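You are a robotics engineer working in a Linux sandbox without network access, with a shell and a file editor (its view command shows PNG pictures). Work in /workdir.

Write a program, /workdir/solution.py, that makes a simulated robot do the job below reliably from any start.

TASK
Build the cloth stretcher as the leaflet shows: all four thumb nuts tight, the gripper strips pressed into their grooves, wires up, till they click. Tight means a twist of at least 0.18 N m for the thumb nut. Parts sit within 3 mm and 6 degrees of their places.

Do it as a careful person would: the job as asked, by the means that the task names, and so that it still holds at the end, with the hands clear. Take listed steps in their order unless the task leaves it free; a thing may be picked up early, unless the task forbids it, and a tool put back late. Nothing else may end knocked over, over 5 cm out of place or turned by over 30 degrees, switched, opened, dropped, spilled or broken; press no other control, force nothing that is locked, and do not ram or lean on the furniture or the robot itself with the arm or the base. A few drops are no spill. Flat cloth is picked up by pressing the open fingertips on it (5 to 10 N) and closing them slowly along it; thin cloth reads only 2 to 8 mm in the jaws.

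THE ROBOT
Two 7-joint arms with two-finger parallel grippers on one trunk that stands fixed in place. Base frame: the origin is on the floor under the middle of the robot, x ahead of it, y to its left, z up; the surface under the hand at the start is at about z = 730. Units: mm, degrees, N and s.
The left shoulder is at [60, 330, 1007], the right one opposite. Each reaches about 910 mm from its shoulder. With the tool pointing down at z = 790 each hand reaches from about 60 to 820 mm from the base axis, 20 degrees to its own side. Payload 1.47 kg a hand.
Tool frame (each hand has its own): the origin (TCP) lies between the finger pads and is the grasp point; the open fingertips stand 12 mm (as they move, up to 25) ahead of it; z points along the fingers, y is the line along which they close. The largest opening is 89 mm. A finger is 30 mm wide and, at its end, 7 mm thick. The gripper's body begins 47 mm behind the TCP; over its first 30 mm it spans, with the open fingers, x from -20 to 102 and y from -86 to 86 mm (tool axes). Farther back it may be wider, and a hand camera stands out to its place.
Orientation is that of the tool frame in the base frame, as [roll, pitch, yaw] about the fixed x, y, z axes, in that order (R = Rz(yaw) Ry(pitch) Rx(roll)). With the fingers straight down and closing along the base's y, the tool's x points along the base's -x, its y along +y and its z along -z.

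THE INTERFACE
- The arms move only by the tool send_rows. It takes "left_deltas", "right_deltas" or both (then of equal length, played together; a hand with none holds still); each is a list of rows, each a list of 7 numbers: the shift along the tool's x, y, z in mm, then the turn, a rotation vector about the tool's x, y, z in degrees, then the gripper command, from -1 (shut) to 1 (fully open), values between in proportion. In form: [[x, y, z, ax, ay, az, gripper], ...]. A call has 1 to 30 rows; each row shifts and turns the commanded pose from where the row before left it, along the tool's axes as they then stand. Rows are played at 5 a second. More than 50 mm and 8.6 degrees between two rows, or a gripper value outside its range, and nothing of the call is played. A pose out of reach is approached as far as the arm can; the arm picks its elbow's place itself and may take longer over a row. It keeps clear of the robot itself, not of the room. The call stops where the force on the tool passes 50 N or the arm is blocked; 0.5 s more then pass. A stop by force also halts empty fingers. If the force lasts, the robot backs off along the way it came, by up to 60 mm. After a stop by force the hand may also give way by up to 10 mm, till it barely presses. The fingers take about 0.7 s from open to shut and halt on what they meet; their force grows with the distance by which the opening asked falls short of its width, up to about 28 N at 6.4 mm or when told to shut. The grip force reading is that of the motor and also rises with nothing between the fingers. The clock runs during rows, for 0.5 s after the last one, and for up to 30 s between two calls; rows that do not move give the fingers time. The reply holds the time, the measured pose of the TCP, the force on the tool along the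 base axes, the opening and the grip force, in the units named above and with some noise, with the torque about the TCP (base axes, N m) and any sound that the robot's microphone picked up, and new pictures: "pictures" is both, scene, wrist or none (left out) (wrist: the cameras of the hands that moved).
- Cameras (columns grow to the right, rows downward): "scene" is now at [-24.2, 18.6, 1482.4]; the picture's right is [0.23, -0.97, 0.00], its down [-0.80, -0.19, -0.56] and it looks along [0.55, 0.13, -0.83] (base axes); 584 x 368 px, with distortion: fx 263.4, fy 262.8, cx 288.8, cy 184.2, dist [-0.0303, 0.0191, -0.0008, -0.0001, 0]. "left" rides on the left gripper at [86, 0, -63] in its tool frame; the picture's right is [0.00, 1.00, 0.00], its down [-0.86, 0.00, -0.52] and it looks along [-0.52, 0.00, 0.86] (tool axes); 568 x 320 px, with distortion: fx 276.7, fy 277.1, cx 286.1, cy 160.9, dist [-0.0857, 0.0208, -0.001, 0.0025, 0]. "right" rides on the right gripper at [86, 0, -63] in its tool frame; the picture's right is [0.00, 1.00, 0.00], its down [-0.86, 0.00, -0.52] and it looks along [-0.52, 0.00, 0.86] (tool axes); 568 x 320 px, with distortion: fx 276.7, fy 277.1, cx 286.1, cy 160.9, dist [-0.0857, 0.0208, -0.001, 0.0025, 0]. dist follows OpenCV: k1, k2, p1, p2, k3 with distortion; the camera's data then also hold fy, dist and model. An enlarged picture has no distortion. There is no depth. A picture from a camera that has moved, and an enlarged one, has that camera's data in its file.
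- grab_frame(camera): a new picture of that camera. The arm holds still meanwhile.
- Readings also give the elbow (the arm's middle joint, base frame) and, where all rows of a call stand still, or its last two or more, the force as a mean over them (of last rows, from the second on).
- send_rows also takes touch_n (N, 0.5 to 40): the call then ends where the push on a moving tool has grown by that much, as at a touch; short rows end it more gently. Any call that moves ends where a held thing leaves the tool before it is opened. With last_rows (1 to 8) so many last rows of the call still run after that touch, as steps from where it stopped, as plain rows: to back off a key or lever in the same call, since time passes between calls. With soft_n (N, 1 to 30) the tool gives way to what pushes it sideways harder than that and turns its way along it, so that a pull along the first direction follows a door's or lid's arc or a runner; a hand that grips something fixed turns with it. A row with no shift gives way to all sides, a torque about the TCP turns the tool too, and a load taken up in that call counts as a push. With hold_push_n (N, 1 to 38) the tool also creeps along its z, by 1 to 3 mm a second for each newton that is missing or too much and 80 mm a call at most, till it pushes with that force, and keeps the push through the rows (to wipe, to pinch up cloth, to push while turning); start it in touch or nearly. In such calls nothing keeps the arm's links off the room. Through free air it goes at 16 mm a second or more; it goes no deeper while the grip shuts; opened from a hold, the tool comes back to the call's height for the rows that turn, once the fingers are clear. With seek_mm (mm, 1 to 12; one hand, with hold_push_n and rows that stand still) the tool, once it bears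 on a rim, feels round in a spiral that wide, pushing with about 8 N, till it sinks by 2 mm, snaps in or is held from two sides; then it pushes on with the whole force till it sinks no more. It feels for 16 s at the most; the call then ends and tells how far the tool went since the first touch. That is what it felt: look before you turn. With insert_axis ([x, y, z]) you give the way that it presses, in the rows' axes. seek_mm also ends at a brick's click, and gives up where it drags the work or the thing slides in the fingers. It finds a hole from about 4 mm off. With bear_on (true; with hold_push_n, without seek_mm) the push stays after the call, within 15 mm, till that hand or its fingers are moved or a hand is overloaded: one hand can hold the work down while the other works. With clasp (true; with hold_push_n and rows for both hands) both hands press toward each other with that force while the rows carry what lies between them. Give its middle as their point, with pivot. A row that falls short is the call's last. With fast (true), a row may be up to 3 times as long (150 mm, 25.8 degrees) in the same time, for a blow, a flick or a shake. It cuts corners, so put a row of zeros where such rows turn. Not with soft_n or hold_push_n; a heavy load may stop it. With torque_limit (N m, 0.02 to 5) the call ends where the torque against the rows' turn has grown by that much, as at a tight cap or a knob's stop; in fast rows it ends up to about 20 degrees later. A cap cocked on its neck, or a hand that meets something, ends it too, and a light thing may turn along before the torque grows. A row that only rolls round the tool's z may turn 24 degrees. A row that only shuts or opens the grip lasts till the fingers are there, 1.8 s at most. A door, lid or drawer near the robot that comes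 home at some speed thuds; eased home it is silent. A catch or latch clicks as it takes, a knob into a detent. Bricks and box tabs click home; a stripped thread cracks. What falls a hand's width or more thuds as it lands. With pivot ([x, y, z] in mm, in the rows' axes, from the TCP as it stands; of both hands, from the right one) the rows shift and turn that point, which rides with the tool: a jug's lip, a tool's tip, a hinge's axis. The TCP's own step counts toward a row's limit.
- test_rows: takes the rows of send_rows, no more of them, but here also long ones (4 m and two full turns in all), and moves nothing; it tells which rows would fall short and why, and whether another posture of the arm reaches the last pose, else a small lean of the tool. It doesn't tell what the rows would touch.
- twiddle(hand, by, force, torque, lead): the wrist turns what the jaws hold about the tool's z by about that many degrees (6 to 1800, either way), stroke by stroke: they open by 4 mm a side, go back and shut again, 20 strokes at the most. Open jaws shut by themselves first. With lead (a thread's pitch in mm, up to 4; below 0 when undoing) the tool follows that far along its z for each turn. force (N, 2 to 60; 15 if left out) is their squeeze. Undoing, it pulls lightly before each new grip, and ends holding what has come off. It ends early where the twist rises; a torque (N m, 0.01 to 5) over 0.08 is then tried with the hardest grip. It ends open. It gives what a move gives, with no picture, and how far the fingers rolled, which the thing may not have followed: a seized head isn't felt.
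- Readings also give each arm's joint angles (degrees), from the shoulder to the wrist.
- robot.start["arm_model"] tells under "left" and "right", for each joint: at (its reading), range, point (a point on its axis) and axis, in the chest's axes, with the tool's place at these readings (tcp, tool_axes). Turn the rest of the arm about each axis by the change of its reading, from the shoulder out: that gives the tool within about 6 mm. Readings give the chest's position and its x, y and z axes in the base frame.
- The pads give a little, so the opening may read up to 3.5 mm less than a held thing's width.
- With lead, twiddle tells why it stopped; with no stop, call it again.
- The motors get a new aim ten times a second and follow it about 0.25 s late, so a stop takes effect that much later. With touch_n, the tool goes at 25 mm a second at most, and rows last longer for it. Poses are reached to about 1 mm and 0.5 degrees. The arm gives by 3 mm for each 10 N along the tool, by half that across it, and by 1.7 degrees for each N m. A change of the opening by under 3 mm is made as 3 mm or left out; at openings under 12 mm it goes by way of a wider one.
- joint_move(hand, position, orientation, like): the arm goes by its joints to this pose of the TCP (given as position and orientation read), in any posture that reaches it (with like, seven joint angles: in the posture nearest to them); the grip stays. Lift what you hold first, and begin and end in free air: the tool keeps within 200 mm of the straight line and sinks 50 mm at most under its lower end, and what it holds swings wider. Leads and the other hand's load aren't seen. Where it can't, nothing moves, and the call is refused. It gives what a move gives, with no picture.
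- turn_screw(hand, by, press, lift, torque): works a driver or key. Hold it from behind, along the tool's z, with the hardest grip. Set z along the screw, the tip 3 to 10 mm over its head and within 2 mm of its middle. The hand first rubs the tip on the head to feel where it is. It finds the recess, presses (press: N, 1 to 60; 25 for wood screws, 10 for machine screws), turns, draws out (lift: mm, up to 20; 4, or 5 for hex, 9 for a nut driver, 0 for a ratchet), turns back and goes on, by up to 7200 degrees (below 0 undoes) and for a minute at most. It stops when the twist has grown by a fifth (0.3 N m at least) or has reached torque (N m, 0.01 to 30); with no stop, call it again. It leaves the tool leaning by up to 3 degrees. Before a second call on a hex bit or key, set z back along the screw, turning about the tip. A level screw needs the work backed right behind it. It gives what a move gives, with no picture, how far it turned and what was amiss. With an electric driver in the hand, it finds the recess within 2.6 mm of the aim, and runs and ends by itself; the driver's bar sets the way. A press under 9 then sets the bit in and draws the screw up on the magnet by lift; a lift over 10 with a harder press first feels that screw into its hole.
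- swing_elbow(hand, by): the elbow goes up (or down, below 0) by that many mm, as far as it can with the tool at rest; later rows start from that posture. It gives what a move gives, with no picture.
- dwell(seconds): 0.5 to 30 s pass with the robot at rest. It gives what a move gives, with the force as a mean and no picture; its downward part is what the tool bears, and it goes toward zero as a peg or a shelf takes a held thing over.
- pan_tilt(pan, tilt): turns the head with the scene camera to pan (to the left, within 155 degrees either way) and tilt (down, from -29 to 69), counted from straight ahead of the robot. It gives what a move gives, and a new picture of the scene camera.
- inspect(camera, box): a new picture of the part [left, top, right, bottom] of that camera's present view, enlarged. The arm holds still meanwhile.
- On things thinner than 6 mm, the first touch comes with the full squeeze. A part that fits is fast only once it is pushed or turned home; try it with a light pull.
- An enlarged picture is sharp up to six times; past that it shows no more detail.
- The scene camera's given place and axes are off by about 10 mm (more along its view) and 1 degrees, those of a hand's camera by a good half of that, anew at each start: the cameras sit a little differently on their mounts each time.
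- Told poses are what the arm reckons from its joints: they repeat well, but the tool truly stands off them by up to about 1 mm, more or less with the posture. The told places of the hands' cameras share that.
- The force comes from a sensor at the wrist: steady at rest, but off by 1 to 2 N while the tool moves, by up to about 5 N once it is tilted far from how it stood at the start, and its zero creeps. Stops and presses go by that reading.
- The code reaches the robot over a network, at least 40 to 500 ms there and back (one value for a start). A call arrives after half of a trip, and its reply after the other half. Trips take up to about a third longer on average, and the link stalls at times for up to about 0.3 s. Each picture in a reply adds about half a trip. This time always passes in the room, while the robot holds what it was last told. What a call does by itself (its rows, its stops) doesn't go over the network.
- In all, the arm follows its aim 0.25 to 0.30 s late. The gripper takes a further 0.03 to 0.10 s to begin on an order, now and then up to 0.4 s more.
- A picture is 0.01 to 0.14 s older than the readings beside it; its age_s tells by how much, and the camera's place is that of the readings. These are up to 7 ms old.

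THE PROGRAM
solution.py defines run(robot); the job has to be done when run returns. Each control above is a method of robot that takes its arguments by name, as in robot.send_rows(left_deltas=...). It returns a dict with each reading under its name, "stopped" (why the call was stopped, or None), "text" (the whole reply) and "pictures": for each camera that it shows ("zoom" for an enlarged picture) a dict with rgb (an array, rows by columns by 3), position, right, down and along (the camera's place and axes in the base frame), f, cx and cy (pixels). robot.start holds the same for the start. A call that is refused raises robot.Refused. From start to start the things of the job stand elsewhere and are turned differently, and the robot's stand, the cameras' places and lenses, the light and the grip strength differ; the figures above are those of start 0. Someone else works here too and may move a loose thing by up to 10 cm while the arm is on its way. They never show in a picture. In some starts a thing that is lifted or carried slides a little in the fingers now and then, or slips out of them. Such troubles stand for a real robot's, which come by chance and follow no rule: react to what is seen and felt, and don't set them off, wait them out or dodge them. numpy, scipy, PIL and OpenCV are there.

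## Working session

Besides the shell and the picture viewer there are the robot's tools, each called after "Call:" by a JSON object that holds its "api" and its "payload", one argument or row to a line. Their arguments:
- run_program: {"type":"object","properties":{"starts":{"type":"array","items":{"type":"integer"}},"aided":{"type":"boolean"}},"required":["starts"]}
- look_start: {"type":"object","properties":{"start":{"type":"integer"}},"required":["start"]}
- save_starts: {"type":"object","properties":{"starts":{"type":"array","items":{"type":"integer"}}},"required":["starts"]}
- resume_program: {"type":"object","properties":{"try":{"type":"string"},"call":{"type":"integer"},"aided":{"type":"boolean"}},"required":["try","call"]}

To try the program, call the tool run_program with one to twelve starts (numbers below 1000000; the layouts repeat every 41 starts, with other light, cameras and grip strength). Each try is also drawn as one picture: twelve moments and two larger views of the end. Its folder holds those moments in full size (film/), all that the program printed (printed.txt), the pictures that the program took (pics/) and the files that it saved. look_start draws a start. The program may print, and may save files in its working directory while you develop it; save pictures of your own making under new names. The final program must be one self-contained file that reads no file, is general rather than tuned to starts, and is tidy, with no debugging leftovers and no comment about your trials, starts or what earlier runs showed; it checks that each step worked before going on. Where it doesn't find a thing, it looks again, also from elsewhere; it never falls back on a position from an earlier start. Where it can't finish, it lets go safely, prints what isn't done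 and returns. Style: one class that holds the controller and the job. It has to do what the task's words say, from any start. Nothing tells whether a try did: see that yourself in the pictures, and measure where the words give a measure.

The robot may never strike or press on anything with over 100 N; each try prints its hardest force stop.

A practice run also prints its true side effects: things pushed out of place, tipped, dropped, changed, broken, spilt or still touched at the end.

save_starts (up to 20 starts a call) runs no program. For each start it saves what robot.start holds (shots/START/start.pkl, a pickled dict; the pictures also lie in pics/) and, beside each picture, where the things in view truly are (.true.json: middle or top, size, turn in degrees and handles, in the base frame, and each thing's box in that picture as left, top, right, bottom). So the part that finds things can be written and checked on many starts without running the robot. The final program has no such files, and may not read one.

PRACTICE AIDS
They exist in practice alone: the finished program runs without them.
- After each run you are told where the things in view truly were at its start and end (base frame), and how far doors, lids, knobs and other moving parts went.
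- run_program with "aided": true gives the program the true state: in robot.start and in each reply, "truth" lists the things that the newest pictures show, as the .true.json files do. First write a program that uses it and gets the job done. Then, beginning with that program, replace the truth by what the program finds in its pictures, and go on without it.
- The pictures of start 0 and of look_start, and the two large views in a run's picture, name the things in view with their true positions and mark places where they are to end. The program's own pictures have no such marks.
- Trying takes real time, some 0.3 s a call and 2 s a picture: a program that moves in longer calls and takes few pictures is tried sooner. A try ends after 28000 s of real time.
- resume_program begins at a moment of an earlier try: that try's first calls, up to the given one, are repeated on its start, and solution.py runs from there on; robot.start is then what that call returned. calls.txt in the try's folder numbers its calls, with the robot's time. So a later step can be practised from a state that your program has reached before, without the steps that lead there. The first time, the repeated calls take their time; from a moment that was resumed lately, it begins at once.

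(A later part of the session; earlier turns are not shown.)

```bash
cd /workdir && cat src/20_see.py src/30_find.py | head -c 29000
```

```text
    # ------------------------------------------------------------ taking pictures

    def snap(self, camera, box=None, station=None):
        """A view: a picture with the poses of the hands. Views from one stand share a station."""
        if box is None:
            picture = self.call('grab_frame', camera=camera)['pictures'][camera]
        else:
            picture = self.call('inspect', camera=camera, box=[int(round(edge)) for edge in box])['pictures']['zoom']
        tools = {hand: self.tool(hand) for hand in HANDS}
        stand = told_camera(picture)
        if camera in HANDS:
            self.told_mount.setdefault(camera, inverse(tools[camera]) @ stand)
            stand = tools[camera] = stand @ inverse(self.told_mount[camera])
        else:
            self.scene_pose = stand
        return Record(picture=picture, camera=camera, stand=stand, tools=tools, cache={},
                      widths={hand: self.width(hand) for hand in HANDS}, station=station or Record(pose=np.eye(4), kind='error'))

    def lens(self, camera):
        """A camera's pose on its hand, as told and then corrected."""
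        return self.told_mount[camera] @ self.mount[camera].pose

    def camera_of(self, view, steady=False):
        """The camera's pose; steady leaves out the arm's error, which a held part shares."""
        return view.stand @ (np.eye(4) if steady else view.station.pose) @ self.lens(view.camera)

    def zoom_on(self, camera, points, margin=8., station=None, most=6.):
        """An enlarged view of the place of these points, or None if they are out of sight."""
        lens = self.robot.start['pictures'][camera]
        height, width = lens['rgb'].shape[:2]
        pose = (self.tool(camera) if camera in HANDS else self.scene_pose) @ self.lens(camera)
        local = apply(inverse(pose), np.reshape(points, (-1, 3)))
        pixels = project(lens, local)
        seen = within(lens, pixels, -60)
        if not within(lens, pixels).any():
            return None
        room = margin * lens['f'] / local[seen, 2].min()
        low, high = np.maximum(pixels[seen].min(0) - room, 0), np.minimum(pixels[seen].max(0) + room, (width, height))
        size = np.array([width, height]) * min(1, max(1 / most, *(high - low) / (width, height)))
        corner = np.clip((low + high - size) / 2, 0, (width, height) - size)
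        return self.snap(camera, np.r_[corner, corner + size], station)

    def tiles(self, camera):
        """The camera's whole view as four enlarged pictures."""
        height, width = self.robot.start['pictures'][camera]['rgb'].shape[:2]
        station = Record(pose=np.eye(4), kind='error')
        return [self.snap(camera, np.array([x, y, x + .53, y + .53]) * (width, height, width, height), station)
                for x in (0, .47) for y in (0, .47)]

    def viewpoint(self, hand, target, distance, toward=UP, twist=None, across=None, aims=None, beside=()):
        """The best pose from which the hand's camera sees the target: from about the direction toward, or along one of the aims."""
        mount, now = self.lens(hand), self.polar(hand, self.tool(hand))
        bearing = heading(target - self.shoulder[hand])
        if aims is None:
            aims = [unit(toward)] + [(turn(z=a) @ turn(y=tilt))[:3, 2] for tilt in (14, 28, 42) for a in range(0, 360, 45)]
            aims = [(aim, angle_between(aim, toward) / 12) for aim in aims]
        options = []
        for (aim, cost), roll in itertools.product(aims, range(-150, 151, 15)):
            axes = swing(-UP, -aim) @ turn(z=bearing + roll - 90) @ FINGERS_DOWN
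            pose = frame(axes[:3, :3], target + distance * aim) @ inverse(mount)
            polar = self.polar(hand, pose)
            cost += self.strain(hand, pose) + ((lean / 34) ** 4 if (lean := norm(polar[3:5])) < 52 else np.inf)
            cost += abs(polar[5] - now[5]) / 150 if twist is None else abs(polar[5] - twist) / 20
            if across is not None:
                cost += 3 * (1 - (axes[:3, 0] @ across) ** 2)
            options.append((cost, len(options), pose))
        obstacles, room = self.obstacles(), self.obstacles(extra=beside)
        for cost, _, pose in sorted(options):
            eye = (pose @ mount)[:3, 3]
            if cost < np.inf and self.clearance(hand, pose, room) > 25 and not hidden(
                    (target + 45 * unit(eye - target))[None], eye, obstacles)[0]:
                return Record(pose=pose, cost=cost, hand=hand)
        return Record(pose=None, cost=np.inf, hand=hand)

    # ------------------------------------------------------------ fitting models to pictures

    def visible(self, view, part, others):
        """The part's edge points and tangents that show in the view, in the robot's frame."""
        pose = self.pose_of(part, view.tools)
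        camera = self.camera_of(view, part.carrier == view.camera)
        points, tangents = outline(part.shape, apply(inverse(pose), camera[:3, 3]))
        points, tangents = apply(pose, points), tangents @ pose[:3, :3].T
        keep = within(view.picture, project(view.picture, apply(inverse(camera), points)), 4)
        keep &= abs((unit(points - camera[:3, 3]) * tangents).sum(1)) < .97
        solids = [(self.pose_of(other, view.tools), other.shape.solid if other is part else other.shape.bulk) for other in others]
        solids += [(view.tools[hand], gripper_boxes(view.widths[hand])[:8 if hand == view.camera else 13] + [[-1.5, 0, -1], [1.5, 0, 1.5]])
                   for hand in HANDS]
        if keep.any():
            keep[keep] = ~hidden(points[keep], camera[:3, 3], placed(*solids))
        return points[keep], tangents[keep], camera

    def bystanders(self, parts):
        """These parts and the known ones near enough to hide them."""
        return parts + [other for other in self.parts if not any(other is part for part in parts) and other.sure
                        and (other.carrier in HANDS or any(apart(self.pose_of(other), self.pose_of(part))[0] < 300 for part in parts))]

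    def fit(self, views, parts, free, reaches=(5, 3, 1.8, 1, .7)):
        """Moves the free frames, given as (frame, six sigmas), till the parts' edges lie on those in the views.

        Returns the share of each part's visible edge points that found an edge, and their number.
        """
        others = self.bystanders(parts)
        slots = {id(thing): 6 * k for k, (thing, _) in enumerate(free)}
        sigma = np.concatenate([np.array(s, float) for _, s in free] + [[]])
        moved = np.concatenate([np.r_[thing.pose[:3, 3], rotation_of(thing.pose)] * (thing.kind == 'error') for thing, _ in free] + [[]])
        for reach in reaches:
            tracks = [self.track(view, part, others, reach, slots) for view in views for part in parts]
            tracks = [track for track in tracks if track]
            step = np.zeros(len(sigma))
            for narrow in (.7, .45, .3):
                normal, pull = np.diag(sigma ** -2.), -moved / sigma ** 2
                for track in tracks:
                    miss = track.offsets - (track.jacobian @ step[track.columns])[:, None]
                    spread = max(narrow * reach * track.scale, .8)
                    likely = np.minimum(track.strengths, .08) ** .7 * np.exp(-.5 * (miss / spread) ** 2)
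                    pick = np.arange(len(miss)), likely.argmax(1)
                    track.miss, track.strength = miss[pick], track.strengths[pick]
                    weight = np.clip(track.strength / .03 - .15, 0, 1) / (1 + (2 * track.miss / spread) ** 2) ** 2
                    weight = weight / (.8 + .3 * track.scale + .3 * spread) ** 2
                    weighted = track.jacobian.T * weight
                    normal[np.ix_(track.columns, track.columns)] += weighted @ track.jacobian
                    pull[track.columns] += weighted @ track.offsets[pick]
                step = np.linalg.solve(normal, pull) if len(sigma) else step
            moved += step
            for thing, _ in free:
                thing.pose = nudged(thing.pose, step[slots[id(thing)]:][:6])
        results = []
        for part in parts:
            hits = np.concatenate([np.clip(t.strength / .015 - .4, 0, 1) * (abs(t.miss) < .7 + .35 * t.scale)
                                   for t in tracks if t.part is part] + [[]])
            results.append(Record(share=hits.sum() / max(len(hits), 1), count=len(hits), evidence=(hits - .4).sum()))
        return results

    def search(self, views, part, axes, sigma):
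        """Tries many steps of a part, of about sigma along and round these axes, and takes the best by edges and colour."""
        basis = np.kron(np.eye(2), axes) * sigma
        others, reach = self.bystanders([part]), 2 * max(sigma[:3]) + 3
        tracks = [track for view in views if (track := self.track(view, part, others, reach, {id(part): 0}))]
        borders = [self.colour_border(track) for track in tracks]
        chance, best = np.random.default_rng(0), np.zeros((1, 6))
        for spread, blur in ((1, 3), (.4, 1.8), (.2, 1.2), (.1, .8)):
            steps = np.repeat(best, 1200 // len(best), 0)
            steps = np.r_[best, steps + spread * chance.standard_normal(steps.shape)]
            score = -(steps ** 2).sum(1) * (1 + .005 * sum(len(track.strengths) for track in tracks))
            for track, border in zip(tracks, borders):
                width = max(blur * track.scale / track.pitch, 1)
                edges = cv2.GaussianBlur(ramp(track.strengths, .005, .07) ** .7, (0, 1), width, borderType=cv2.BORDER_CONSTANT)
                profile = (np.tanh(2.5 * width * edges) + 1.5 * border).astype(np.float32)
                across = np.float32(track.jacobian @ basis / track.pitch) @ np.float32(steps.T) + (profile.shape[1] - 1) / 2
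                down = np.repeat(np.arange(len(profile), dtype=np.float32)[:, None], len(steps), 1)
                score += cv2.remap(profile, across, down, cv2.INTER_LINEAR).sum(0)
            best = steps[np.argsort(-score)[:30]]
        part.pose = nudged(part.pose, basis @ best[0])
        return score.max() / max(1, sum(len(track.strengths) for track in tracks))

    def colour_border(self, track):
        """How well the part's colour ends at each offset from the points of its silhouette."""
        view, part, count = track.view, track.part, track.strengths.shape[1]
        mask = silhouette(view.picture, track.camera, placed((self.pose_of(part, view.tools), part.shape.solid)))
        before, after = (np.float32(sample(mask, (track.pixels + s * 3 * track.scale * track.normals)[:, None])) for s in (-1, 1))
        line = track.pixels[:, None] + track.pitch * (np.arange(count) - (count - 1) / 2)[:, None] * track.normals[:, None]
        half = int(5 * track.scale / track.pitch) + 1
        colour = sample(self.colours(view)[part.shape.colour], line)
        return (before - after) * cv2.filter2D(colour, -1, np.r_[np.ones(half), 0, -np.ones(half)][None] / half, borderType=cv2.BORDER_REPLICATE)

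    def track(self, view, part, others, reach, slots):
        """The picture's edges near a part's edge points, and how those points move with the free frames."""
        points, tangents, camera = self.visible(view, part, others)
        if len(points) < 3:
            return None
        local = apply(inverse(camera), points)
        pixels = project(view.picture, local)
        slopes = np.stack([project(view.picture, local + .1 * axis) - pixels for axis in camera[:3, :3]], 2) * 10
        normals = unit((slopes @ tangents[..., None])[..., 0])[:, ::-1] * (1, -1)
        gradient = (normals[:, None] @ slopes)[:, 0]
        scale = view.picture['f'] / np.median(local[:, 2])
        offsets, strengths, pitch = edges_near(view, pixels, normals, max(3., 1.3 * reach * scale))
        pose, own = self.pose_of(part, view.tools), part.carrier == view.camera
        chain = [(part, pose, 1), (self.mount[view.camera], camera, -1)]
        if not own:
            chain.append((view.station, view.stand @ view.station.pose, -1))
        if part.carrier == 'base':
            chain.append((self.base, self.base.pose, 1))
        columns, blocks = [], [np.zeros((len(points), 0))]
        for thing, where, sign in chain:
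            if id(thing) in slots:
                axes = where[:3, :3] @ thing.pose[:3, :3].T
                columns += range(slots[id(thing)], slots[id(thing)] + 6)
                blocks += [sign * gradient @ axes, sign * np.radians(np.cross(points - where[:3, 3], gradient) @ axes)]
        return Record(part=part, view=view, camera=camera, pixels=pixels, normals=normals, offsets=offsets, strengths=strengths,
                      scale=scale, pitch=pitch, columns=np.array(columns, int), jacobian=np.concatenate(blocks, axis=1))

    @staticmethod
    def stations(views, sigma=(.4, .4, .4, .05, .05, .05), but_last=True):
        """The arm's small errors at each stand, as free frames; the last stand is the reference."""
        found = list({id(view.station): view.station for view in views}.values())
        return [(station, sigma) for station in (found[:-1] if but_last else found)]

    @staticmethod
    def new_part(kind, pose):
        return Record(kind=kind, shape=SHAPES[kind], pose=pose, carrier=None, sure=False, fast=False, place=None, score=1.)

    # ------------------------------------------------------------ finding things

    def colours(self, view):
        """How much each pixel looks like each colour of the kit, from 0 to 1."""
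        if 'colours' not in view.cache:
            log = np.log(cv2.GaussianBlur(view.picture['rgb'].astype(np.float32), (0, 0), .9) + 3)
            if view.camera not in self.white:
                neutral = log[(np.ptp(log, axis=2) < .3) & (log[..., 1] >= np.percentile(log[..., 1], 60))]
                self.white[view.camera] = np.median(neutral - neutral[:, 1:2], axis=0)
            red, light, blue = cv2.split(log - self.white[view.camera])
            red, blue, warm = red - light, blue - light, red - blue
            mat = warm < -.4
            light = light - (np.median(light[mat]) + .72 if mat.mean() > .05 else np.percentile(light, 80))
            hue = red / np.maximum(warm, .05)
            view.cache['colours'] = {
                'pale': ramp(warm, .2, .28) * ramp(hue, .2, .27) * ramp(hue, .56, .49),
                'brown': ramp(red, .12, .2) * ramp(hue, .48, .55) * ramp(light, -.1, -.3),
                'black': ramp(light, -.3, -.9) * ramp(warm, -.3, -.2) * ramp(warm, .3, .2),
                'grey': ramp(warm, -.2, -.05) * ramp(warm, .4, .3) * (.2 + ramp(warm, -.05, .25) + 1.3 * ramp(light, .1, -.9)),
                'blue': ramp(warm, -.2, -.35), 'wood': ramp(warm, .1, .4), 'vivid': ramp(red, .6, .8)}
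        return view.cache['colours']

    def overhead(self, views, colour, cells, height, masked=()):
        """A map of one colour at a height above the table, each cell from the view that has it most centrally."""
        points = np.dstack([cells, np.full(cells.shape[:2], self.table + height)])
        result, nearest = np.zeros(cells.shape[:2], np.float32), np.full(cells.shape[:2], 1.)
        for view in views:
            camera = self.camera_of(view)
            pixels = project(view.picture, apply(inverse(camera), points))
            off_centre = abs(2 * pixels / view.picture['rgb'].shape[1::-1] - 1).max(2)
            hands = [(view.tools[hand], gripper_boxes(view.widths[hand]) + [[-5], [5]]) for hand in HANDS]
            free = 1 - silhouette(view.picture, camera, placed(*hands, *masked))
            result = np.where(off_centre < nearest, sample(self.colours(view)[colour] * free, pixels), result)
            nearest = np.minimum(nearest, off_centre)
        return result

    def sightings(self, views, kind, middle, span, count, masked=()):
        """Likely poses of a kind of part within span (x, y) of middle, by colour and size, the best first."""
        shape = SHAPES[kind]
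        pitch = 4 if kind == 'base' else 2
        x, y = (np.arange(c - s, c + s, pitch) for c, s in zip(middle, span))
        cells = np.dstack(np.meshgrid(x, y))
        low, high = (self.overhead(views, shape.colour, cells, 5 + share * shape.size[2], masked) for share in (.25, .9))
        match, headings = bar_matches((np.minimum(low, high) * 2 + low + high) / 4, shape.size[0] - 4, shape.size[1] - 3, pitch)
        found = []
        while len(found) < count and match.max() > .2:
            cell = np.unravel_index(match.argmax(), match.shape)
            pose = shift(*cells[cell], self.table + 6) @ turn(z=headings[cell])
            found.append(Record(pose=pose, match=match[cell]))
            offset = abs((cells - cells[cell]) @ pose[:2, :2])
            match[(offset < (.6 * shape.size[0], 9 if kind == 'cheek' else .6 * shape.size[1] + 4)).all(2)] = 0
        return found

    def ground(self, point):
        """The height of the base, the mat or the table under a point."""
        return self.table + max((height for thing, height in ((self.mat, 8), (self.base, 26))
                                 if (abs(apply(inverse(thing.pose), point)[:2]) < thing.shape.size[:2] / 2).all()), default=0)

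    def rested(self, kind, spot, roll):
        """A part that lies at a spot, rolled about its length."""
        part = self.new_part(kind, spot @ turn(x=roll) @ shift(*-SHAPES[kind].middle))
        part.pose[2, 3] += self.ground(spot[:3, 3]) - lowest(part.pose, part.shape.bulk)
        return part

    def tint(self, views, part):
        """How far the part's place in the views has the part's colour."""
        values = []
        for view in views:
            mask = silhouette(view.picture, self.camera_of(view), placed((self.pose_of(part, view.tools), part.shape.solid)))
            values.append(self.colours(view)[part.shape.colour][mask > 0])
        values = np.concatenate(values)
        return float(values.clip(0, 1).mean()) if len(values) else 0.

    def showing(self, views, point, room):
        """The views that may show something within room of the point."""
        local = [apply(inverse(self.camera_of(view)), point) for view in views]
        return [view for view, p in zip(views, local)
                if within(view.picture, project(view.picture, p), -room * view.picture['f'] / max(p[2], 1))]

    def candidates(self, views, kind, spots, rolls):
        """Parts fitted at each spot in each roll, with scores from 0 to 1."""
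        found = []
        for spot, roll in itertools.product(spots, rolls):
            part = self.rested(kind, spot.pose, roll)
            near = self.showing(views, spot.pose[:3, 3], part.shape.size[0] / 2)
            sigma = (4, 4, 3, 14, 14, 1) if kind == 'nut' else (11 if kind == 'strip' else 6, 4, 2.5, 5, 2, 2)
            part.likeness = self.search(near, part, spot.pose[:3, :3], sigma)
            part.fit = self.fit(near, [part], [(part, (3, 3, 2, 6, 6, 3))], (2.5, 1.8, 1.2, 1))[0]
            part.tint, part.match = self.tint(near, part), spot.match
            part.score = min(part.fit.share * (1.25 if kind == 'nut' else 1), 1) * ramp(part.tint, .2, .65) * ramp(part.fit.count, 10, 30)
            found.append(part)
        return found

    def find_leaflet(self, view):
        """Finds the leaflet behind the mat by the pattern of its drawings, as something to keep clear of."""
        wood = cv2.GaussianBlur(self.colours(view)['wood'], (0, 0), 2.5)
        x, y = np.meshgrid(np.arange(120, 380, 3.), np.arange(-200, 200, 3.))
        feet = apply(self.mat.pose, np.c_[x.ravel(), y.ravel(), 0 * x.ravel()])
        options = []
        for angle in range(-30, 31, 2):
            axes = (self.mat.pose @ turn(z=angle))[:3, :3]
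            drawn, blank = (sample(wood, project(view.picture, apply(inverse(self.camera_of(view)), feet[:, None] + spots @ axes.T)))
                            for spots in (DRAWN, BLANK))
            match = drawn.mean(1) - blank.mean(1)
            options.append((match.max(), angle, frame(axes, feet[match.argmax()])))
        match, _, pose = max(options)
        return Record(pose=pose, boxes=LEAFLET) if match > .15 else None

    def lock_on(self, views, error):
        """Finds the base in views from one stand and sets an error frame of theirs so that it shows in its known place."""
        base, known, stand = self.base, self.base.pose, views[0].stand
        spots = self.sightings(views, 'base', known[:2, 3], (230, 230), 1)
        if not spots:
            raise Trouble('the base is not in sight')
        start = shift(*(spots[0].pose - known)[:2, 3]) @ known
        sight, options = start[:3, 3] - self.camera_of(views[0])[:3, 3], []
        for depth in (-.025, 0, .025):
            base.pose = shift(*depth * sight) @ start
            self.search(views, base, swing(UP, sight)[:3, :3], (3, 3, 6, .7, .7, 1))
            result = self.fit(views, [base], [(base, (5, 5, 8, 1, 1, 1))], (3, 2, 1.3, 1))[0]
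            options.append((result.evidence, depth, base.pose))
        base.pose = known
        error.pose = inverse(stand) @ known @ inverse(max(options)[2]) @ stand @ error.pose
        return max(options)[0]

    def scene_views(self):
        """The table in enlarged pictures from the head."""
        middle = self.base.pose[:3, 3]
        return [view for x, y in itertools.product((-110, 200), (-520, -200, 120, 440))
                if (view := self.zoom_on('scene', middle + [(x + a, y + b, 0) for a in (-160, 160) for b in (-165, 165)]))]

    def find_parts(self, views, kinds, middle, span, least=.45):
        """Adds the loose parts that the views show, as many of each kind as are missing."""
        for kind in kinds:
            missing = len(PLACES[kind]) - sum(part.kind == kind for part in self.parts)
            if not missing:
                continue
            masked = [(self.pose_of(part), part.shape.solid) for part in self.parts if part.carrier not in HANDS]
            masked += [(f.pose, f.boxes) for f in self.fixtures if f.boxes is LEAFLET]
            spots = self.sightings(views, kind, middle, span, missing + (10 if kind in ('strip', 'cheek') else 4), masked)
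            spots = [spot for spot in spots if self.noted(self.mirages, kind, spot.pose) < 2]
            if kind == 'cheek':
                spots += [Record(pose=self.mat.pose @ shift(0, y), match=1) for y in STANDS]
            found = self.candidates(views, kind, spots, (0, 90, 25, -25) if kind == 'strip' else (0,))
            for part in sorted(found, key=lambda part: -part.score - (part.match if kind == 'nut' else 0)):
                if missing and part.score > least and gap(placed((part.pose, part.shape.solid)), placed(*masked)) > -5:
                    self.parts.append(part)
                    masked.append((part.pose, part.shape.solid))
                    missing -= 1

    @staticmethod
    def noted(notes, kind, pose):
        """How many of the notes (kind, point) are about this kind of part at this spot."""
        return sum(other == kind and norm(pose[:2, 3] - point[:2]) < 15 for other, point in notes)

    def find_clutter(self, views):
        """Small things of a strong colour that do not belong to the kit, as something to keep clear of."""
        cells = np.dstack(np.meshgrid(np.arange(-200, 380, 3.), np.arange(-760, 620, 3.))) + self.mat.pose[:2, 3]
        masked = [(self.pose_of(part), part.shape.bulk + [[-6], [6]]) for part in self.parts if part.carrier not in HANDS]
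        vivid = self.overhead(views, 'vivid', cells, 20, masked + [(f.pose, f.boxes) for f in self.fixtures])
        _, _, stats, middles = cv2.connectedComponentsWithStats((vivid > .5).astype(np.uint8))
        return [Record(pose=shift(*cells[int(row), int(column)], self.table), boxes=boxes((-22, 22, -22, 22, 0, 46)))
                for (_, _, width, height, area), (column, row) in zip(stats, middles) if area > 35 and 6 < min(width, height) <= max(width, height) < 24]

    def take_stock(self, wide, views):
        """Finds the mat, the leaflet, clutter and all loose parts in pictures from the head."""
        self.parts = [part for part in self.parts if part is self.base or part.carrier]
        self.fixtures = [Record(pose=self.mat.pose, boxes=np.r_[self.mat.shape.solid, CHEEK_STANDS])]
        self.fixtures += filter(None, [self.find_leaflet(wide)])
        self.find_parts(views, ('cheek', 'side rail', 'brace', 'cross rail', 'strip', 'nut'), self.mat.pose[:2, 3] + (80, -50), (300, 630))
        self.fixtures += self.find_clutter(views)

    def speckle(self, views, part, roll):
        """How speckled one long face of a strip looks, or None if no view shows that face."""
        pose = part.pose @ shift(*part.shape.middle) @ turn(x=roll)
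        face = np.dstack(np.meshgrid(np.arange(-62, 62, .3), np.arange(-4.5, 4.5, .3), 8 if roll % 180 else 6.5))
        values = []
        for view in views:
            camera = self.camera_of(view)
            if unit(camera[:3, 3] - pose[:3, 3]) @ pose[:3, 2] > .35:
                pixels = project(view.picture, apply(inverse(camera) @ pose, face))
                light = np.log(sample(view.picture['rgb'][..., 1].astype(np.float32), pixels) + 10)
                shown = within(view.picture, pixels).all(0)
                if shown.sum() > 100:
                    speckle = (cv2.blur(light, (3, 3)) - cv2.blur(light, (11, 3)))[:, shown]
                    values.append(float(np.median([piece.std(1) for piece in np.array_split(speckle, 8, axis=1)])))
        return max(values, default=None)

    def level(self, part):
        """Lays a nearly level part flat if it cannot be leaning on the mat's edge; tells whether it did."""
        middle, axis = apply(part.pose, part.shape.middle), abs(part.pose[2, :3]).argmax()
        up = part.pose[:3, axis] * np.sign(part.pose[2, axis])
        clear = gap(placed((part.pose, part.shape.bulk)), placed((self.mat.pose, self.mat.shape.solid))) > 1
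        if angle_between(up, UP) > 14 or not (clear or self.ground(middle) > self.table) or (part.kind == 'nut' and axis != 2):
            return False
        pose = shift(*middle) @ swing(up, UP) @ shift(*-middle) @ part.pose
        drop = lowest(pose, part.shape.bulk) - self.ground(middle)
        if abs(drop) < 5:
            part.pose = shift(z=-drop) @ pose
        return abs(drop) < 5

    def identify(self, views, kind, spot):
        """The part at a spot, in the rest pose that fits the views best."""
        if kind == 'nut':
            poses = [(0, 0), (0, 180), *itertools.product(range(0, 360, 90), (28, 55)), *itertools.product(range(0, 360, 30), [90])]
            spot = frame(self.mat.pose[:3, :3], spot[:3, 3])
        else:
            poses = [(0, roll) for roll in ((0, 25, -25, 90) if kind == 'strip' else (0, 25, -25, 90, -90, 180))]
        found = []
        for yaw, roll in poses:
            part = self.candidates(views, kind, [Record(pose=spot @ turn(z=yaw), match=1)], [roll])[0]
            part.rank = (part.fit.share + part.likeness / 2) * ramp(part.tint, .2, .5)
            if kind == 'strip':
                upper, left, lower, right = (self.speckle(views, part, face) for face in (0, 90, 180, 270))
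                if (lower or 0) > WIRY or (upper is not None and upper < WIRY):
                    part.pose = part.pose @ shift(z=part.shape.size[2]) @ turn(x=180)
                part.rank -= .3 * (max(left or 0, right or 0) > WIRY) + .1 * (part.pose[2, 2] < -.5)
            found.append(part)
        part = max(found, key=lambda part: part.rank)
        sigma = (2, 2, .7, .05, .05, 2) if self.level(part) else (2, 2, 2, 4, 4, 2)
        part.fit = self.fit(views, [part], [(part, sigma), *self.stations(views)], (1.5, 1, .7, .7))[0]
        return part

    def calibrate(self):
        """Finds the base, then corrects the mounts of all three cameras on it."""
        for pan in (0, 35, -35):
            self.call('pan_tilt', pan=pan, tilt=52)
            wide = self.snap('scene')
            spots = self.sightings([wide], 'base', (550, 0), (450, 750), 1)
            if spots and spots[0].match > .6:
                break
        else:
            raise Trouble('the base is not in sight')
        base = self.base = self.new_part('base', shift(z=2) @ spots[0].pose)
        base.sure, self.parts = True, [base]
        close, options = [self.zoom_on('scene', corners(base), 30)], []
        for yaw in wrap(heading(base.pose[:3, 0]) + np.array([0, 90]), 180):
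            base.pose = shift(*base.pose[:3, 3]) @ turn(z=yaw)
            options.append((self.lock_on(close, Record(pose=np.eye(4))), yaw))
        base.pose = shift(*base.pose[:3, 3]) @ turn(z=max(options)[1])
        views = []
        for hand in HANDS:
            self.colours(self.snap(hand))
            for twist, tilt in ((-130, 31), (-45, 0), (45, 31), (130, 0)):
                middle = base.pose[:3, 3]
                toward = (turn(z=heading(middle - self.shoulder[hand]) + twist * SIDE[hand]) @ turn(y=tilt))[:3, 2]
                self.travel(hand, self.viewpoint(
```

```bash
cd /workdir && cat src/20_see.py src/30_find.py | tail -c +29001
```

```text
hand, middle, 380, toward, twist * SIDE[hand]).pose)
                views.append(self.zoom_on(hand, corners(base), 40))
                self.lock_on(views[-1:], views[-1].station)
            self.park(hand)
        free = [(base, (30, 30, 3, .2, .2, 5)), *[(self.mount[hand], (6, 6, 9, .6, .6, .6)) for hand in HANDS]]
        if self.fit(views, [base], free + self.stations(views, but_last=False), (2, 1.5, 1, .7, .7))[0].share < .75:
            raise Trouble('the cameras do not agree on the base')
        base.pose = shift(*base.pose[:3, 3]) @ turn(z=heading(base.pose[:3, 0]))
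        self.table = base.pose[2, 3] - 8
        views, error = self.scene_views(), (self.mount['scene'], (10, 10, 15, 1, 1, 1))
        self.lock_on(views, self.mount['scene'])
        self.fit(views, [base], [error], (2, 1.3))
        self.find_mat(views)
        self.fit(views, [base, self.mat], [error, (self.mat, (5, 5, .2, .02, .02, 1))], (3, 2.5, 2, 1.5, 1))
        self.take_stock(self.snap('scene'), views)

    def find_mat(self, views):
        cells = np.dstack(np.meshgrid(np.arange(-300, 300, 3.), np.arange(-600, 600, 3.))) + self.base.pose[:2, 3]
        blue = cv2.morphologyEx(np.uint8(self.overhead(views, 'blue', cells, 8) > .5), cv2.MORPH_OPEN, np.ones((5, 5)))
        if blue.sum() < 3000:
            raise Trouble('the mat is not in sight')
        middle, size, angle = cv2.minAreaRect(np.float32(cells[blue > 0]))
        self.mat = self.new_part('mat', shift(*middle, self.table) @ turn(z=wrap(angle + 90 * (size[0] > size[1]), 180)))
        self.search(views, self.mat, np.eye(3), (4, 4, .1, .01, .01, .4))

    def survey(self):
        """Looks over the whole table anew, with the arms out of the way."""
        for hand in HANDS:
            self.park(hand)
        views = self.scene_views()
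        self.locate_base(views, [(self.base, (3, 3, .3, .02, .02, 1))])
        self.take_stock(self.snap('scene'), views)

    def built(self):
        return [part for part in self.parts if part is self.base or part.carrier == 'base']

    def locate_base(self, views, frames, without=None):
        """Fits the base with all that is on it; if it has been moved, looks for it further afield."""
        base, before, options = self.base, self.base.pose, []
        for sigma in (0, 4, 8):
            base.pose = before
            for spot in self.sightings(views, 'base', before[:2, 3], (260, 260), 1) if sigma == 8 else ():
                yaw = wrap(heading(spot.pose[:3, 0]) - heading(before[:3, 0]), 90)
                base.pose = shift(*(spot.pose - before)[:2, 3]) @ before @ turn(z=yaw)
            if sigma:
                self.search(views, base, np.eye(3), (sigma, sigma, .3, .02, .02, sigma / 3))
            results = self.fit(views, [part for part in self.built() if part is not without], frames, (4, 2.5, 1.5, 1))
            overall = sum(result.share * result.count for result in results) / max(1, sum(result.count for result in results))
            options.append((max(overall, results[0].share - .1), sigma, base.pose))
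            if options[-1][0] > .7:
                return
        share, _, base.pose = max(options)
        if share < .5:
            base.pose = before
            raise Trouble('the base does not show where it was')

    def sweep(self, kind):
        """Looks for a missing part with the hand cameras, all over the table."""
        for y, x in itertools.product((-320, -30, 300, -560, 520), (-110, 170)):
            middle = apply(self.mat.pose, (x, y, 0))
            stand = min((self.viewpoint(hand, middle, 400, across=self.mat.pose[:3, 1]) for hand in HANDS), key=lambda stand: stand.cost)
            if stand.cost < np.inf:
                self.park(OTHER[stand.hand])
                self.travel(stand.hand, stand.pose)
                self.find_parts(self.tiles(stand.hand), [kind], middle[:2], (230, 300))
                if self.loose(kind):
                    return

    def loose(self, kind=None):
        return [part for part in self.parts if part is not self.base and not part.carrier and kind in (None, part.kind)]

    def examine(self, rough):
        """Looks closely at a loose part from above and aslant; returns it as it truly lies."""
        kind, middle, along = rough.kind, apply(rough.pose, rough.shape.middle), rough.pose[:3, 0]
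        distance, across = (200, None) if kind == 'nut' else (280, along)
        above = min((self.viewpoint(hand, middle, distance, across=across) for hand in HANDS), key=lambda stand: stand.cost)
        hand, views = above.hand, []
        self.park(OTHER[hand])
        sides = (0, 90, 180, 270) if kind == 'nut' else (90, 270)
        for slant in (False, True):
            stand = above if not slant else min(
                (self.viewpoint(hand, middle, distance, UP + .8 * apply(turn(z=side), along), across=across) for side in sides),
                key=lambda stand: stand.cost)
            self.travel(hand, stand.pose)
            views.append(self.zoom_on(hand, corners(rough), 20))
        self.parts = [part for part in self.parts if part is not rough]
        part = self.identify(views, kind, shift(*middle) @ turn(z=heading(along)))
        if part.fit.share < .55 or part.tint < .35 or part.fit.count < 40:
            self.mirages.append((kind, middle))
            raise Trouble(f'no {kind} lies where one was seen')
        part.sure = True
        self.parts.append(part)
        return part
```

```bash
cd /workdir && cat src/40_pick.py
```

```text
    # ------------------------------------------------------------ planning grasps

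    @staticmethod
    def grasps(kind, pose):
        """Ways to take a part from its upper side, each with the tool's pose in the part's frame, the cheapest first."""
        shape, hold = SHAPES[kind], HOLDS[kind]
        middle = pose @ shift(*shape.middle)
        if kind == 'nut':
            flat = abs(pose[2, 2]) > .99
            yaws = range(0, 360, 15) if flat else heading(pose[:3, 2]) + np.array([0, 180])
            sides, width = [shift(*middle[:3, 3]) @ turn(z=yaw) for yaw in yaws], shape.size[1]
            half = 7 * abs(pose[2, 2]) + 13 * norm(pose[:2, 2]) * (.6 if abs(pose[2, 2]) > .3 else 1)
        else:
            roll = max((0, 90, 180, 270), key=lambda roll: (middle @ turn(x=roll))[2, 2])
            sides = [middle @ turn(x=roll) @ turn(z=yaw) for yaw in (0, 180)]
            width, half = shape.size[[2, 1] if roll % 180 else [1, 2]] / (1, 2)
        options = []
        ends = (-.42 * shape.size[0], .42 * shape.size[0]) if shape.size[0] > 200 else ()
        steepest = 60 if kind == 'nut' else 48
        for spot, (rank, height), lean in itertools.product(hold.spots + ends, enumerate(hold.heights), range(-steepest, steepest + 1, 12)):
            tip = min(height, max(2 * half - 6, 3)) - half + 16 * abs(np.sin(np.radians(lean)))
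            local = shift(spot, 0, tip) @ turn(y=lean) @ FINGERS_DOWN @ shift(z=-fingertip(width))
            for side in sides:
                tool = inverse(pose) @ side @ local
                if side is sides[0] and gap(placed((tool, gripper_boxes(width + 8)[-5:])), placed((np.eye(4), shape.bulk))) < 3:
                    break
                options.append(Record(tool=tool, width=width, firm=spot not in ends,
                                      cost=(spot / 45) ** 2 + .4 * rank + abs(lean) / 24 + (lean / 30) ** 2))
        return sorted(options, key=lambda grasp: grasp.cost)

    def effort(self, hand, pose, width, obstacles, rise=0., twist_limit=150):
        """What it costs to work at this pose with the jaws this wide; infinite if out of reach or in the way of things."""
        strain = max(self.strain(hand, shift(z=up) @ pose, twist_limit) for up in {0, rise})
        if strain == np.inf:
            return strain
        spans = gripper_boxes(width)
        spans[:, 0, 2] -= 40
        tips, body = gap(placed((pose, spans[:2])), obstacles, 5), gap(placed((pose, spans[2:])), obstacles, 15)
        return strain + (15 - body) / 10 if tips > .9 and body > 3 else np.inf

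    def pick_effort(self, hand, pose, grasp, obstacles):
        """The cost of taking a part that lies in this pose, and the opening to come with."""
        for room, extra in ((14, 0), (7, .7)):
            cost = self.effort(hand, pose @ grasp.tool, grasp.width + room, obstacles)
            if cost < np.inf:
                return cost + extra, grasp.width + room
        return np.inf, None

    def open_places(self, kind):
        taken = [part.place for part in self.parts if part.kind == kind and part.carrier == 'base']
        return [place for place in PLACES[kind] if all(apart(place, other)[0] > 1 for other in taken)]

    def best_place(self, hand, kind, grasp, obstacles):
        """The easiest of the open places for a part in this grasp: its cost and the part's pose on the base."""
        options = [(np.inf, None)]
        if grasp.firm and -grasp.tool[2, 2] > (.98 if kind == 'nut' else .6) and abs(grasp.tool[2, 1]) < .1:
            for place in self.open_places(kind):
                yaws = [-self.polar(hand, self.base.pose @ place @ grasp.tool)[5]] if kind == 'nut' else (0, 180)
                for yaw in yaws:
                    tool = self.base.pose @ place @ shift(z=1.5) @ turn(z=yaw) @ grasp.tool
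                    cost = self.effort(hand, tool, grasp.width + 8, obstacles, HOLDS[kind].depth + 12)
                    options.append((cost, place @ turn(z=yaw)))
        return min(options, key=lambda option: option[0])

    def direct_plan(self, part, pose):
        """The best hand and grasp to take a part from this pose straight to a place, or None."""
        obstacles, best = self.obstacles([part]), None
        for grasp, hand in itertools.product(self.grasps(part.kind, pose), HANDS):
            if best and grasp.cost >= best.cost:
                break
            if self.strain(hand, pose @ grasp.tool) < np.inf:
                cost = grasp.cost + self.best_place(hand, part.kind, grasp, obstacles)[0]
                if cost < (best.cost if best else np.inf):
                    effort, opening = self.pick_effort(hand, pose, grasp, obstacles)
                    if cost + effort < (best.cost if best else np.inf):
                        best = Record(hand=hand, grasp=grasp, opening=opening, cost=cost + effort)
        return best

    def pick_plans(self, part, pose, extra=()):
        """All ways to take a part up from this pose, roughly the best first."""
        obstacles = self.obstacles([part], extra)
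        for grasp, hand in itertools.product(self.grasps(part.kind, pose), HANDS):
            effort, opening = self.pick_effort(hand, pose, grasp, obstacles)
            if effort < np.inf:
                yield Record(hand=hand, grasp=grasp, opening=opening, cost=grasp.cost + effort)

    def free_spots(self, part):
        """Level poses on the mat with room around the part, those between the hands first."""
        obstacles, spots = self.obstacles([part], self.building_site()), []
        room = part.shape.bulk + [[-16], [16]]
        room[:, :, 2] = 1.5, 60
        for x, y in itertools.product(np.arange(-150, 151, 25), np.arange(-425, 426, 25)):
            for yaw in (0,) if part.kind == 'nut' else (0, 45, 90, 135):
                pose = self.mat.pose @ shift(x, y, 8) @ turn(z=yaw)
                overhang = abs(apply(shift(x, y) @ turn(z=yaw), [(s * .3 * part.shape.size[0], 0, 0) for s in (-1, 1)]))[:, :2] - (160, 435)
                if overhang.max() <= 0 and gap(placed((pose, room)), obstacles, 1) > 0:
                    spots.append(pose)
        return sorted(spots, key=lambda pose: max(norm((pose[:3, 3] - self.shoulder[hand])[:2]) for hand in HANDS))

    @staticmethod
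    def rests(kind, grasp):
        """Costs and poses over a spot in which a part in this grasp can be let go. A tilted nut falls flat by itself."""
        axis = unit(grasp.tool[:3, 1] * (1, 1, 0)) if kind == 'nut' else np.array([1., 0, 0])
        hand = gripper_boxes(grasp.width + 10)
        for angle in (0, 30, -30, 90, -90, 180) if kind == 'nut' else (0, 90, -90, 180):
            rest = turn(*angle * axis) @ shift(*-SHAPES[kind].middle)
            tool, underside = rest @ grasp.tool, lowest(rest, SHAPES[kind].bulk)
            drop = max(0, underside - lowest(tool, hand[:2]) + 1.5)
            if tool[2, 2] < -.45 and abs(tool[2, 1]) < .5 and drop < 6 and lowest(tool, hand[2:]) > underside - drop + 3:
                yield (angle / 20) ** 2 + drop / 2 + 6 * (1 + tool[2, 2]), shift(z=drop - underside) @ rest

    def way_down(self, part, plans, good=lambda pose: True):
        """One of the plans and a pose on a free spot to lay the part down in, if possible the right way up and such that good(pose)."""
        options = sorted(((plan.cost + cost, plan, rest) for plan in plans for cost, rest in self.rests(part.kind, plan.grasp)),
                         key=lambda option: option[0])
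        options = [option for option in options if option[0] < options[0][0] + 6]
        options = [option for hand in HANDS for option in [option for option in options if option[1].hand == hand][:5]]
        options.sort(key=lambda option: option[0])
        obstacles, spots = self.obstacles([part]), self.free_spots(part)
        for limit in (1.5, 4):
            for spot, (_, plan, rest) in itertools.product(spots[:160], options):
                poses = [spot @ turn(z=yaw) @ rest for yaw in range(0, 360, 45 if part.kind == 'nut' else 180)]
                efforts = [self.effort(plan.hand, pose @ plan.grasp.tool, plan.grasp.width + 10, obstacles, 25) for pose in poses]
                pose = poses[np.argmin(efforts)]
                if min(efforts) < limit and (rest[2, 2] < .8 or good(spot)):
                    return plan, pose
        return None, None

    # ------------------------------------------------------------ taking up and putting down

    def take(self, part, plan):
        """Takes a part up: the grip, a short lift and a look at how it sits."""
        hand = plan.hand
        self.park(OTHER[hand])
        self.seize(part, plan)
        self.back_off(hand, shift(z=30) @ self.aim[hand], (8, 3))
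        self.feel(hand, self.snap(hand))

    def seize(self, part, plan):
        """Grips a part after a last look and a guarded approach."""
        hand, grasp = plan.hand, plan.grasp
        self.grip[hand] = 2 * plan.opening / OPEN - 1
        self.travel(hand, self.pose_of(part) @ grasp.tool @ shift(z=-55))
        view, before = self.snap(hand), part.pose
        result = self.fit([view], [part], [(part, (1.2, 1.2, .6, .5, .5, .7))], (3, 2, 1.2, .8))[0]
        if result.share < .45 or self.tint([view], part) < .3:
            part.pose = before
            raise Trouble(f'the {part.kind} is no longer where it was')
        goal = self.pose_of(part) @ grasp.tool
        self.close_on(hand, goal, grasp.width, part.kind)
        part.pose = inverse(grasp.tool)
        part.pose[[0, 2], 3] -= (inverse(goal) @ self.tool(hand))[[0, 2], 3]
        part.carrier, part.grasp, self.held[hand] = hand, grasp, part

    def reach_in(self, hand, goal, kind):
        """Moves the open fingers in around something, ready to stop at a touch."""
        self.line(hand, goal @ shift(z=-24))
        if self.line(hand, goal, (5, 3), touch_n=7)['stopped'] and apart(self.tool(hand), goal)[0] > 2:
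            self.line(hand, goal @ shift(z=-55))
            raise Trouble(f'the fingers met something beside the {kind}')

    def close_on(self, hand, goal, width, kind):
        opening = self.width(hand)
        self.reach_in(hand, goal, kind)
        self.set_jaws(hand, 0)
        if not -4.5 < self.width(hand) - width < 4:
            self.set_jaws(hand, max(opening, self.width(hand) + 8))
            self.line(hand, goal @ shift(z=-55))
            raise Trouble(f'the fingers did not close well on the {kind}')

    def back_off(self, hand, pose, pace=(12, 4)):
        """A straight move to a pose, or as near to it as the arm reaches."""
        self.line(hand, self.from_polar(hand, self.within_reach(hand, self.polar(hand, pose))), pace)

    def feel(self, hand, view):
        """Checks how the held part sits between the pads, and follows it if it has slid."""
        part = self.held[hand]
        result = self.fit([view], [part], [(part, (.5, .3, .4, .3, .3, .3))], (1.5, 1, .7))[0]
        if result.share < .6:
            before = part.pose
            self.search([view], part, np.eye(3), (6, .2, 4, .2, 6, .2))
            if self.fit([view], [part], [(part, (2, .3, 2, .3, 2, .3))], (1.5, 1, .7))[0].share < result.share + .2:
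                part.pose = before
        part.grasp = Record(tool=inverse(part.pose), width=part.grasp.width, firm=part.grasp.firm, cost=0.)

    def let_go(self, hand, carrier=None, room=10):
        """Opens the jaws a little and backs away along the fingers."""
        part, tool = self.held[hand], self.tool(hand)
        part.pose = (inverse(self.base.pose) if carrier else np.eye(4)) @ tool @ part.pose
        part.carrier, self.held[hand] = carrier, None
        self.set_jaws(hand, part.grasp.width + room)
        self.back_off(hand, self.aim[hand] @ shift(z=-48))

    def put_down(self, hand, pose):
        """Sets the held part down in this pose."""
        part = self.held[hand]
        self.travel(hand, shift(z=20) @ pose @ inverse(part.pose))
        self.feel(hand, self.snap(hand))
        goal = pose @ inverse(part.pose)
        self.line(hand, shift(z=10) @ goal)
        self.line(hand, shift(z=-1.5) @ goal, (3, 3), touch_n=3)
        self.let_go(hand)
        part.sure = False

    def set_aside(self, hand, good=lambda pose: True):
        """Lays the held part down on a free spot."""
        part = self.held[hand]
        plans = [Record(hand=hand, grasp=part.grasp, cost=0.)]
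        pose = self.way_down(part, plans, good)[1]
        pose = self.way_down(part, plans)[1] if pose is None else pose
        if pose is None:
            raise Trouble(f'there is no room to lay the {part.kind} down')
        self.put_down(hand, pose)

    def move_aside(self, part, good):
        """Lays a part down anew, the right way up or nearer to that, and such that good(pose); tells whether there was a way."""
        if part.kind != 'nut' and part.pose[2, 2] < .7 and self.roll_over(part, good):
            return True
        plan, pose = self.way_down(part, list(self.pick_plans(part, part.pose)), good)
        if plan:
            self.take(part, plan)
            self.put_down(plan.hand, pose)
        return plan is not None

    def handovers(self, part, plan):
        """Ways to pass a bar to the other hand a quarter turn nearer to upright: cost, the bar's pose and the other's grasp."""
        giver, taker, obstacles = plan.hand, OTHER[plan.hand], self.obstacles([part])
        faces = [turn(x=roll) for roll in (0, 90, -90, 180)]
        first = min(faces, key=lambda face: face[:3, 2] @ plan.grasp.tool[:3, 2])
        second = next(face for face in faces if abs(face[:3, 2] @ first[:3, 2]) < .5)
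        fingers = placed((plan.grasp.tool, gripper_boxes(plan.grasp.width + 14)))
        grasps = [grasp for grasp in self.grasps(part.kind, inverse(second)) if grasp.firm
                  and gap(placed((grasp.tool, gripper_boxes(grasp.width + 14))), fingers) > 10][:4]
        sides = [np.array([0, s * SIDE[giver], 1]) / np.sqrt(2) for s in (1, -1)]
        normals = [first[:3, 2], second[:3, 2]]
        slant = frame(np.c_[(*sides, np.cross(*sides))] @ np.c_[(*normals, np.cross(*normals))].T, 0)
        for grasp, x, y, z, yaw in itertools.product(grasps, (400, 480), (-120, 0, 120), (80, 190), (-20, 0, 20)):
            pose = shift(x, y, self.table + z) @ turn(z=yaw) @ slant
            tools = (giver, pose @ plan.grasp.tool), (taker, pose @ grasp.tool)
            cost = grasp.cost + z / 100 + sum(self.strain(hand, tool) + (self.polar(hand, tool)[5] / 120) ** 2 for hand, tool in tools)
            if cost < np.inf and gap(placed((pose, part.shape.bulk), *[(tool, gripper_boxes(50)) for _, tool in tools]), obstacles) > 25:
                yield cost, pose, grasp

    def roll_over(self, part, good):
        """Turns a bar that lies on its side or back by passing it from hand to hand; tells whether there was a way."""
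        plans = sorted(self.pick_plans(part, part.pose), key=lambda plan: plan.cost)[:16]
        options = [(plan.cost + cost, plan, pose, grasp) for plan in plans for cost, pose, grasp in self.handovers(part, plan)]
        if not options:
            return False
        _, plan, pose, grasp = min(options, key=lambda option: option[0])
        giver, taker = plan.hand, OTHER[plan.hand]
        self.take(part, plan)
        self.travel(giver, pose @ inverse(part.pose))
        self.feel(giver, self.snap(giver))
        self.seize(part, Record(hand=taker, grasp=grasp, opening=grasp.width + 14))
        self.held[giver] = None
        self.set_jaws(giver, plan.grasp.width + 14)
        self.back_off(giver, self.aim[giver] @ shift(z=-70))
        self.park(giver)
        self.feel(taker, self.snap(taker))
        self.set_aside(taker, good)
        return True
```

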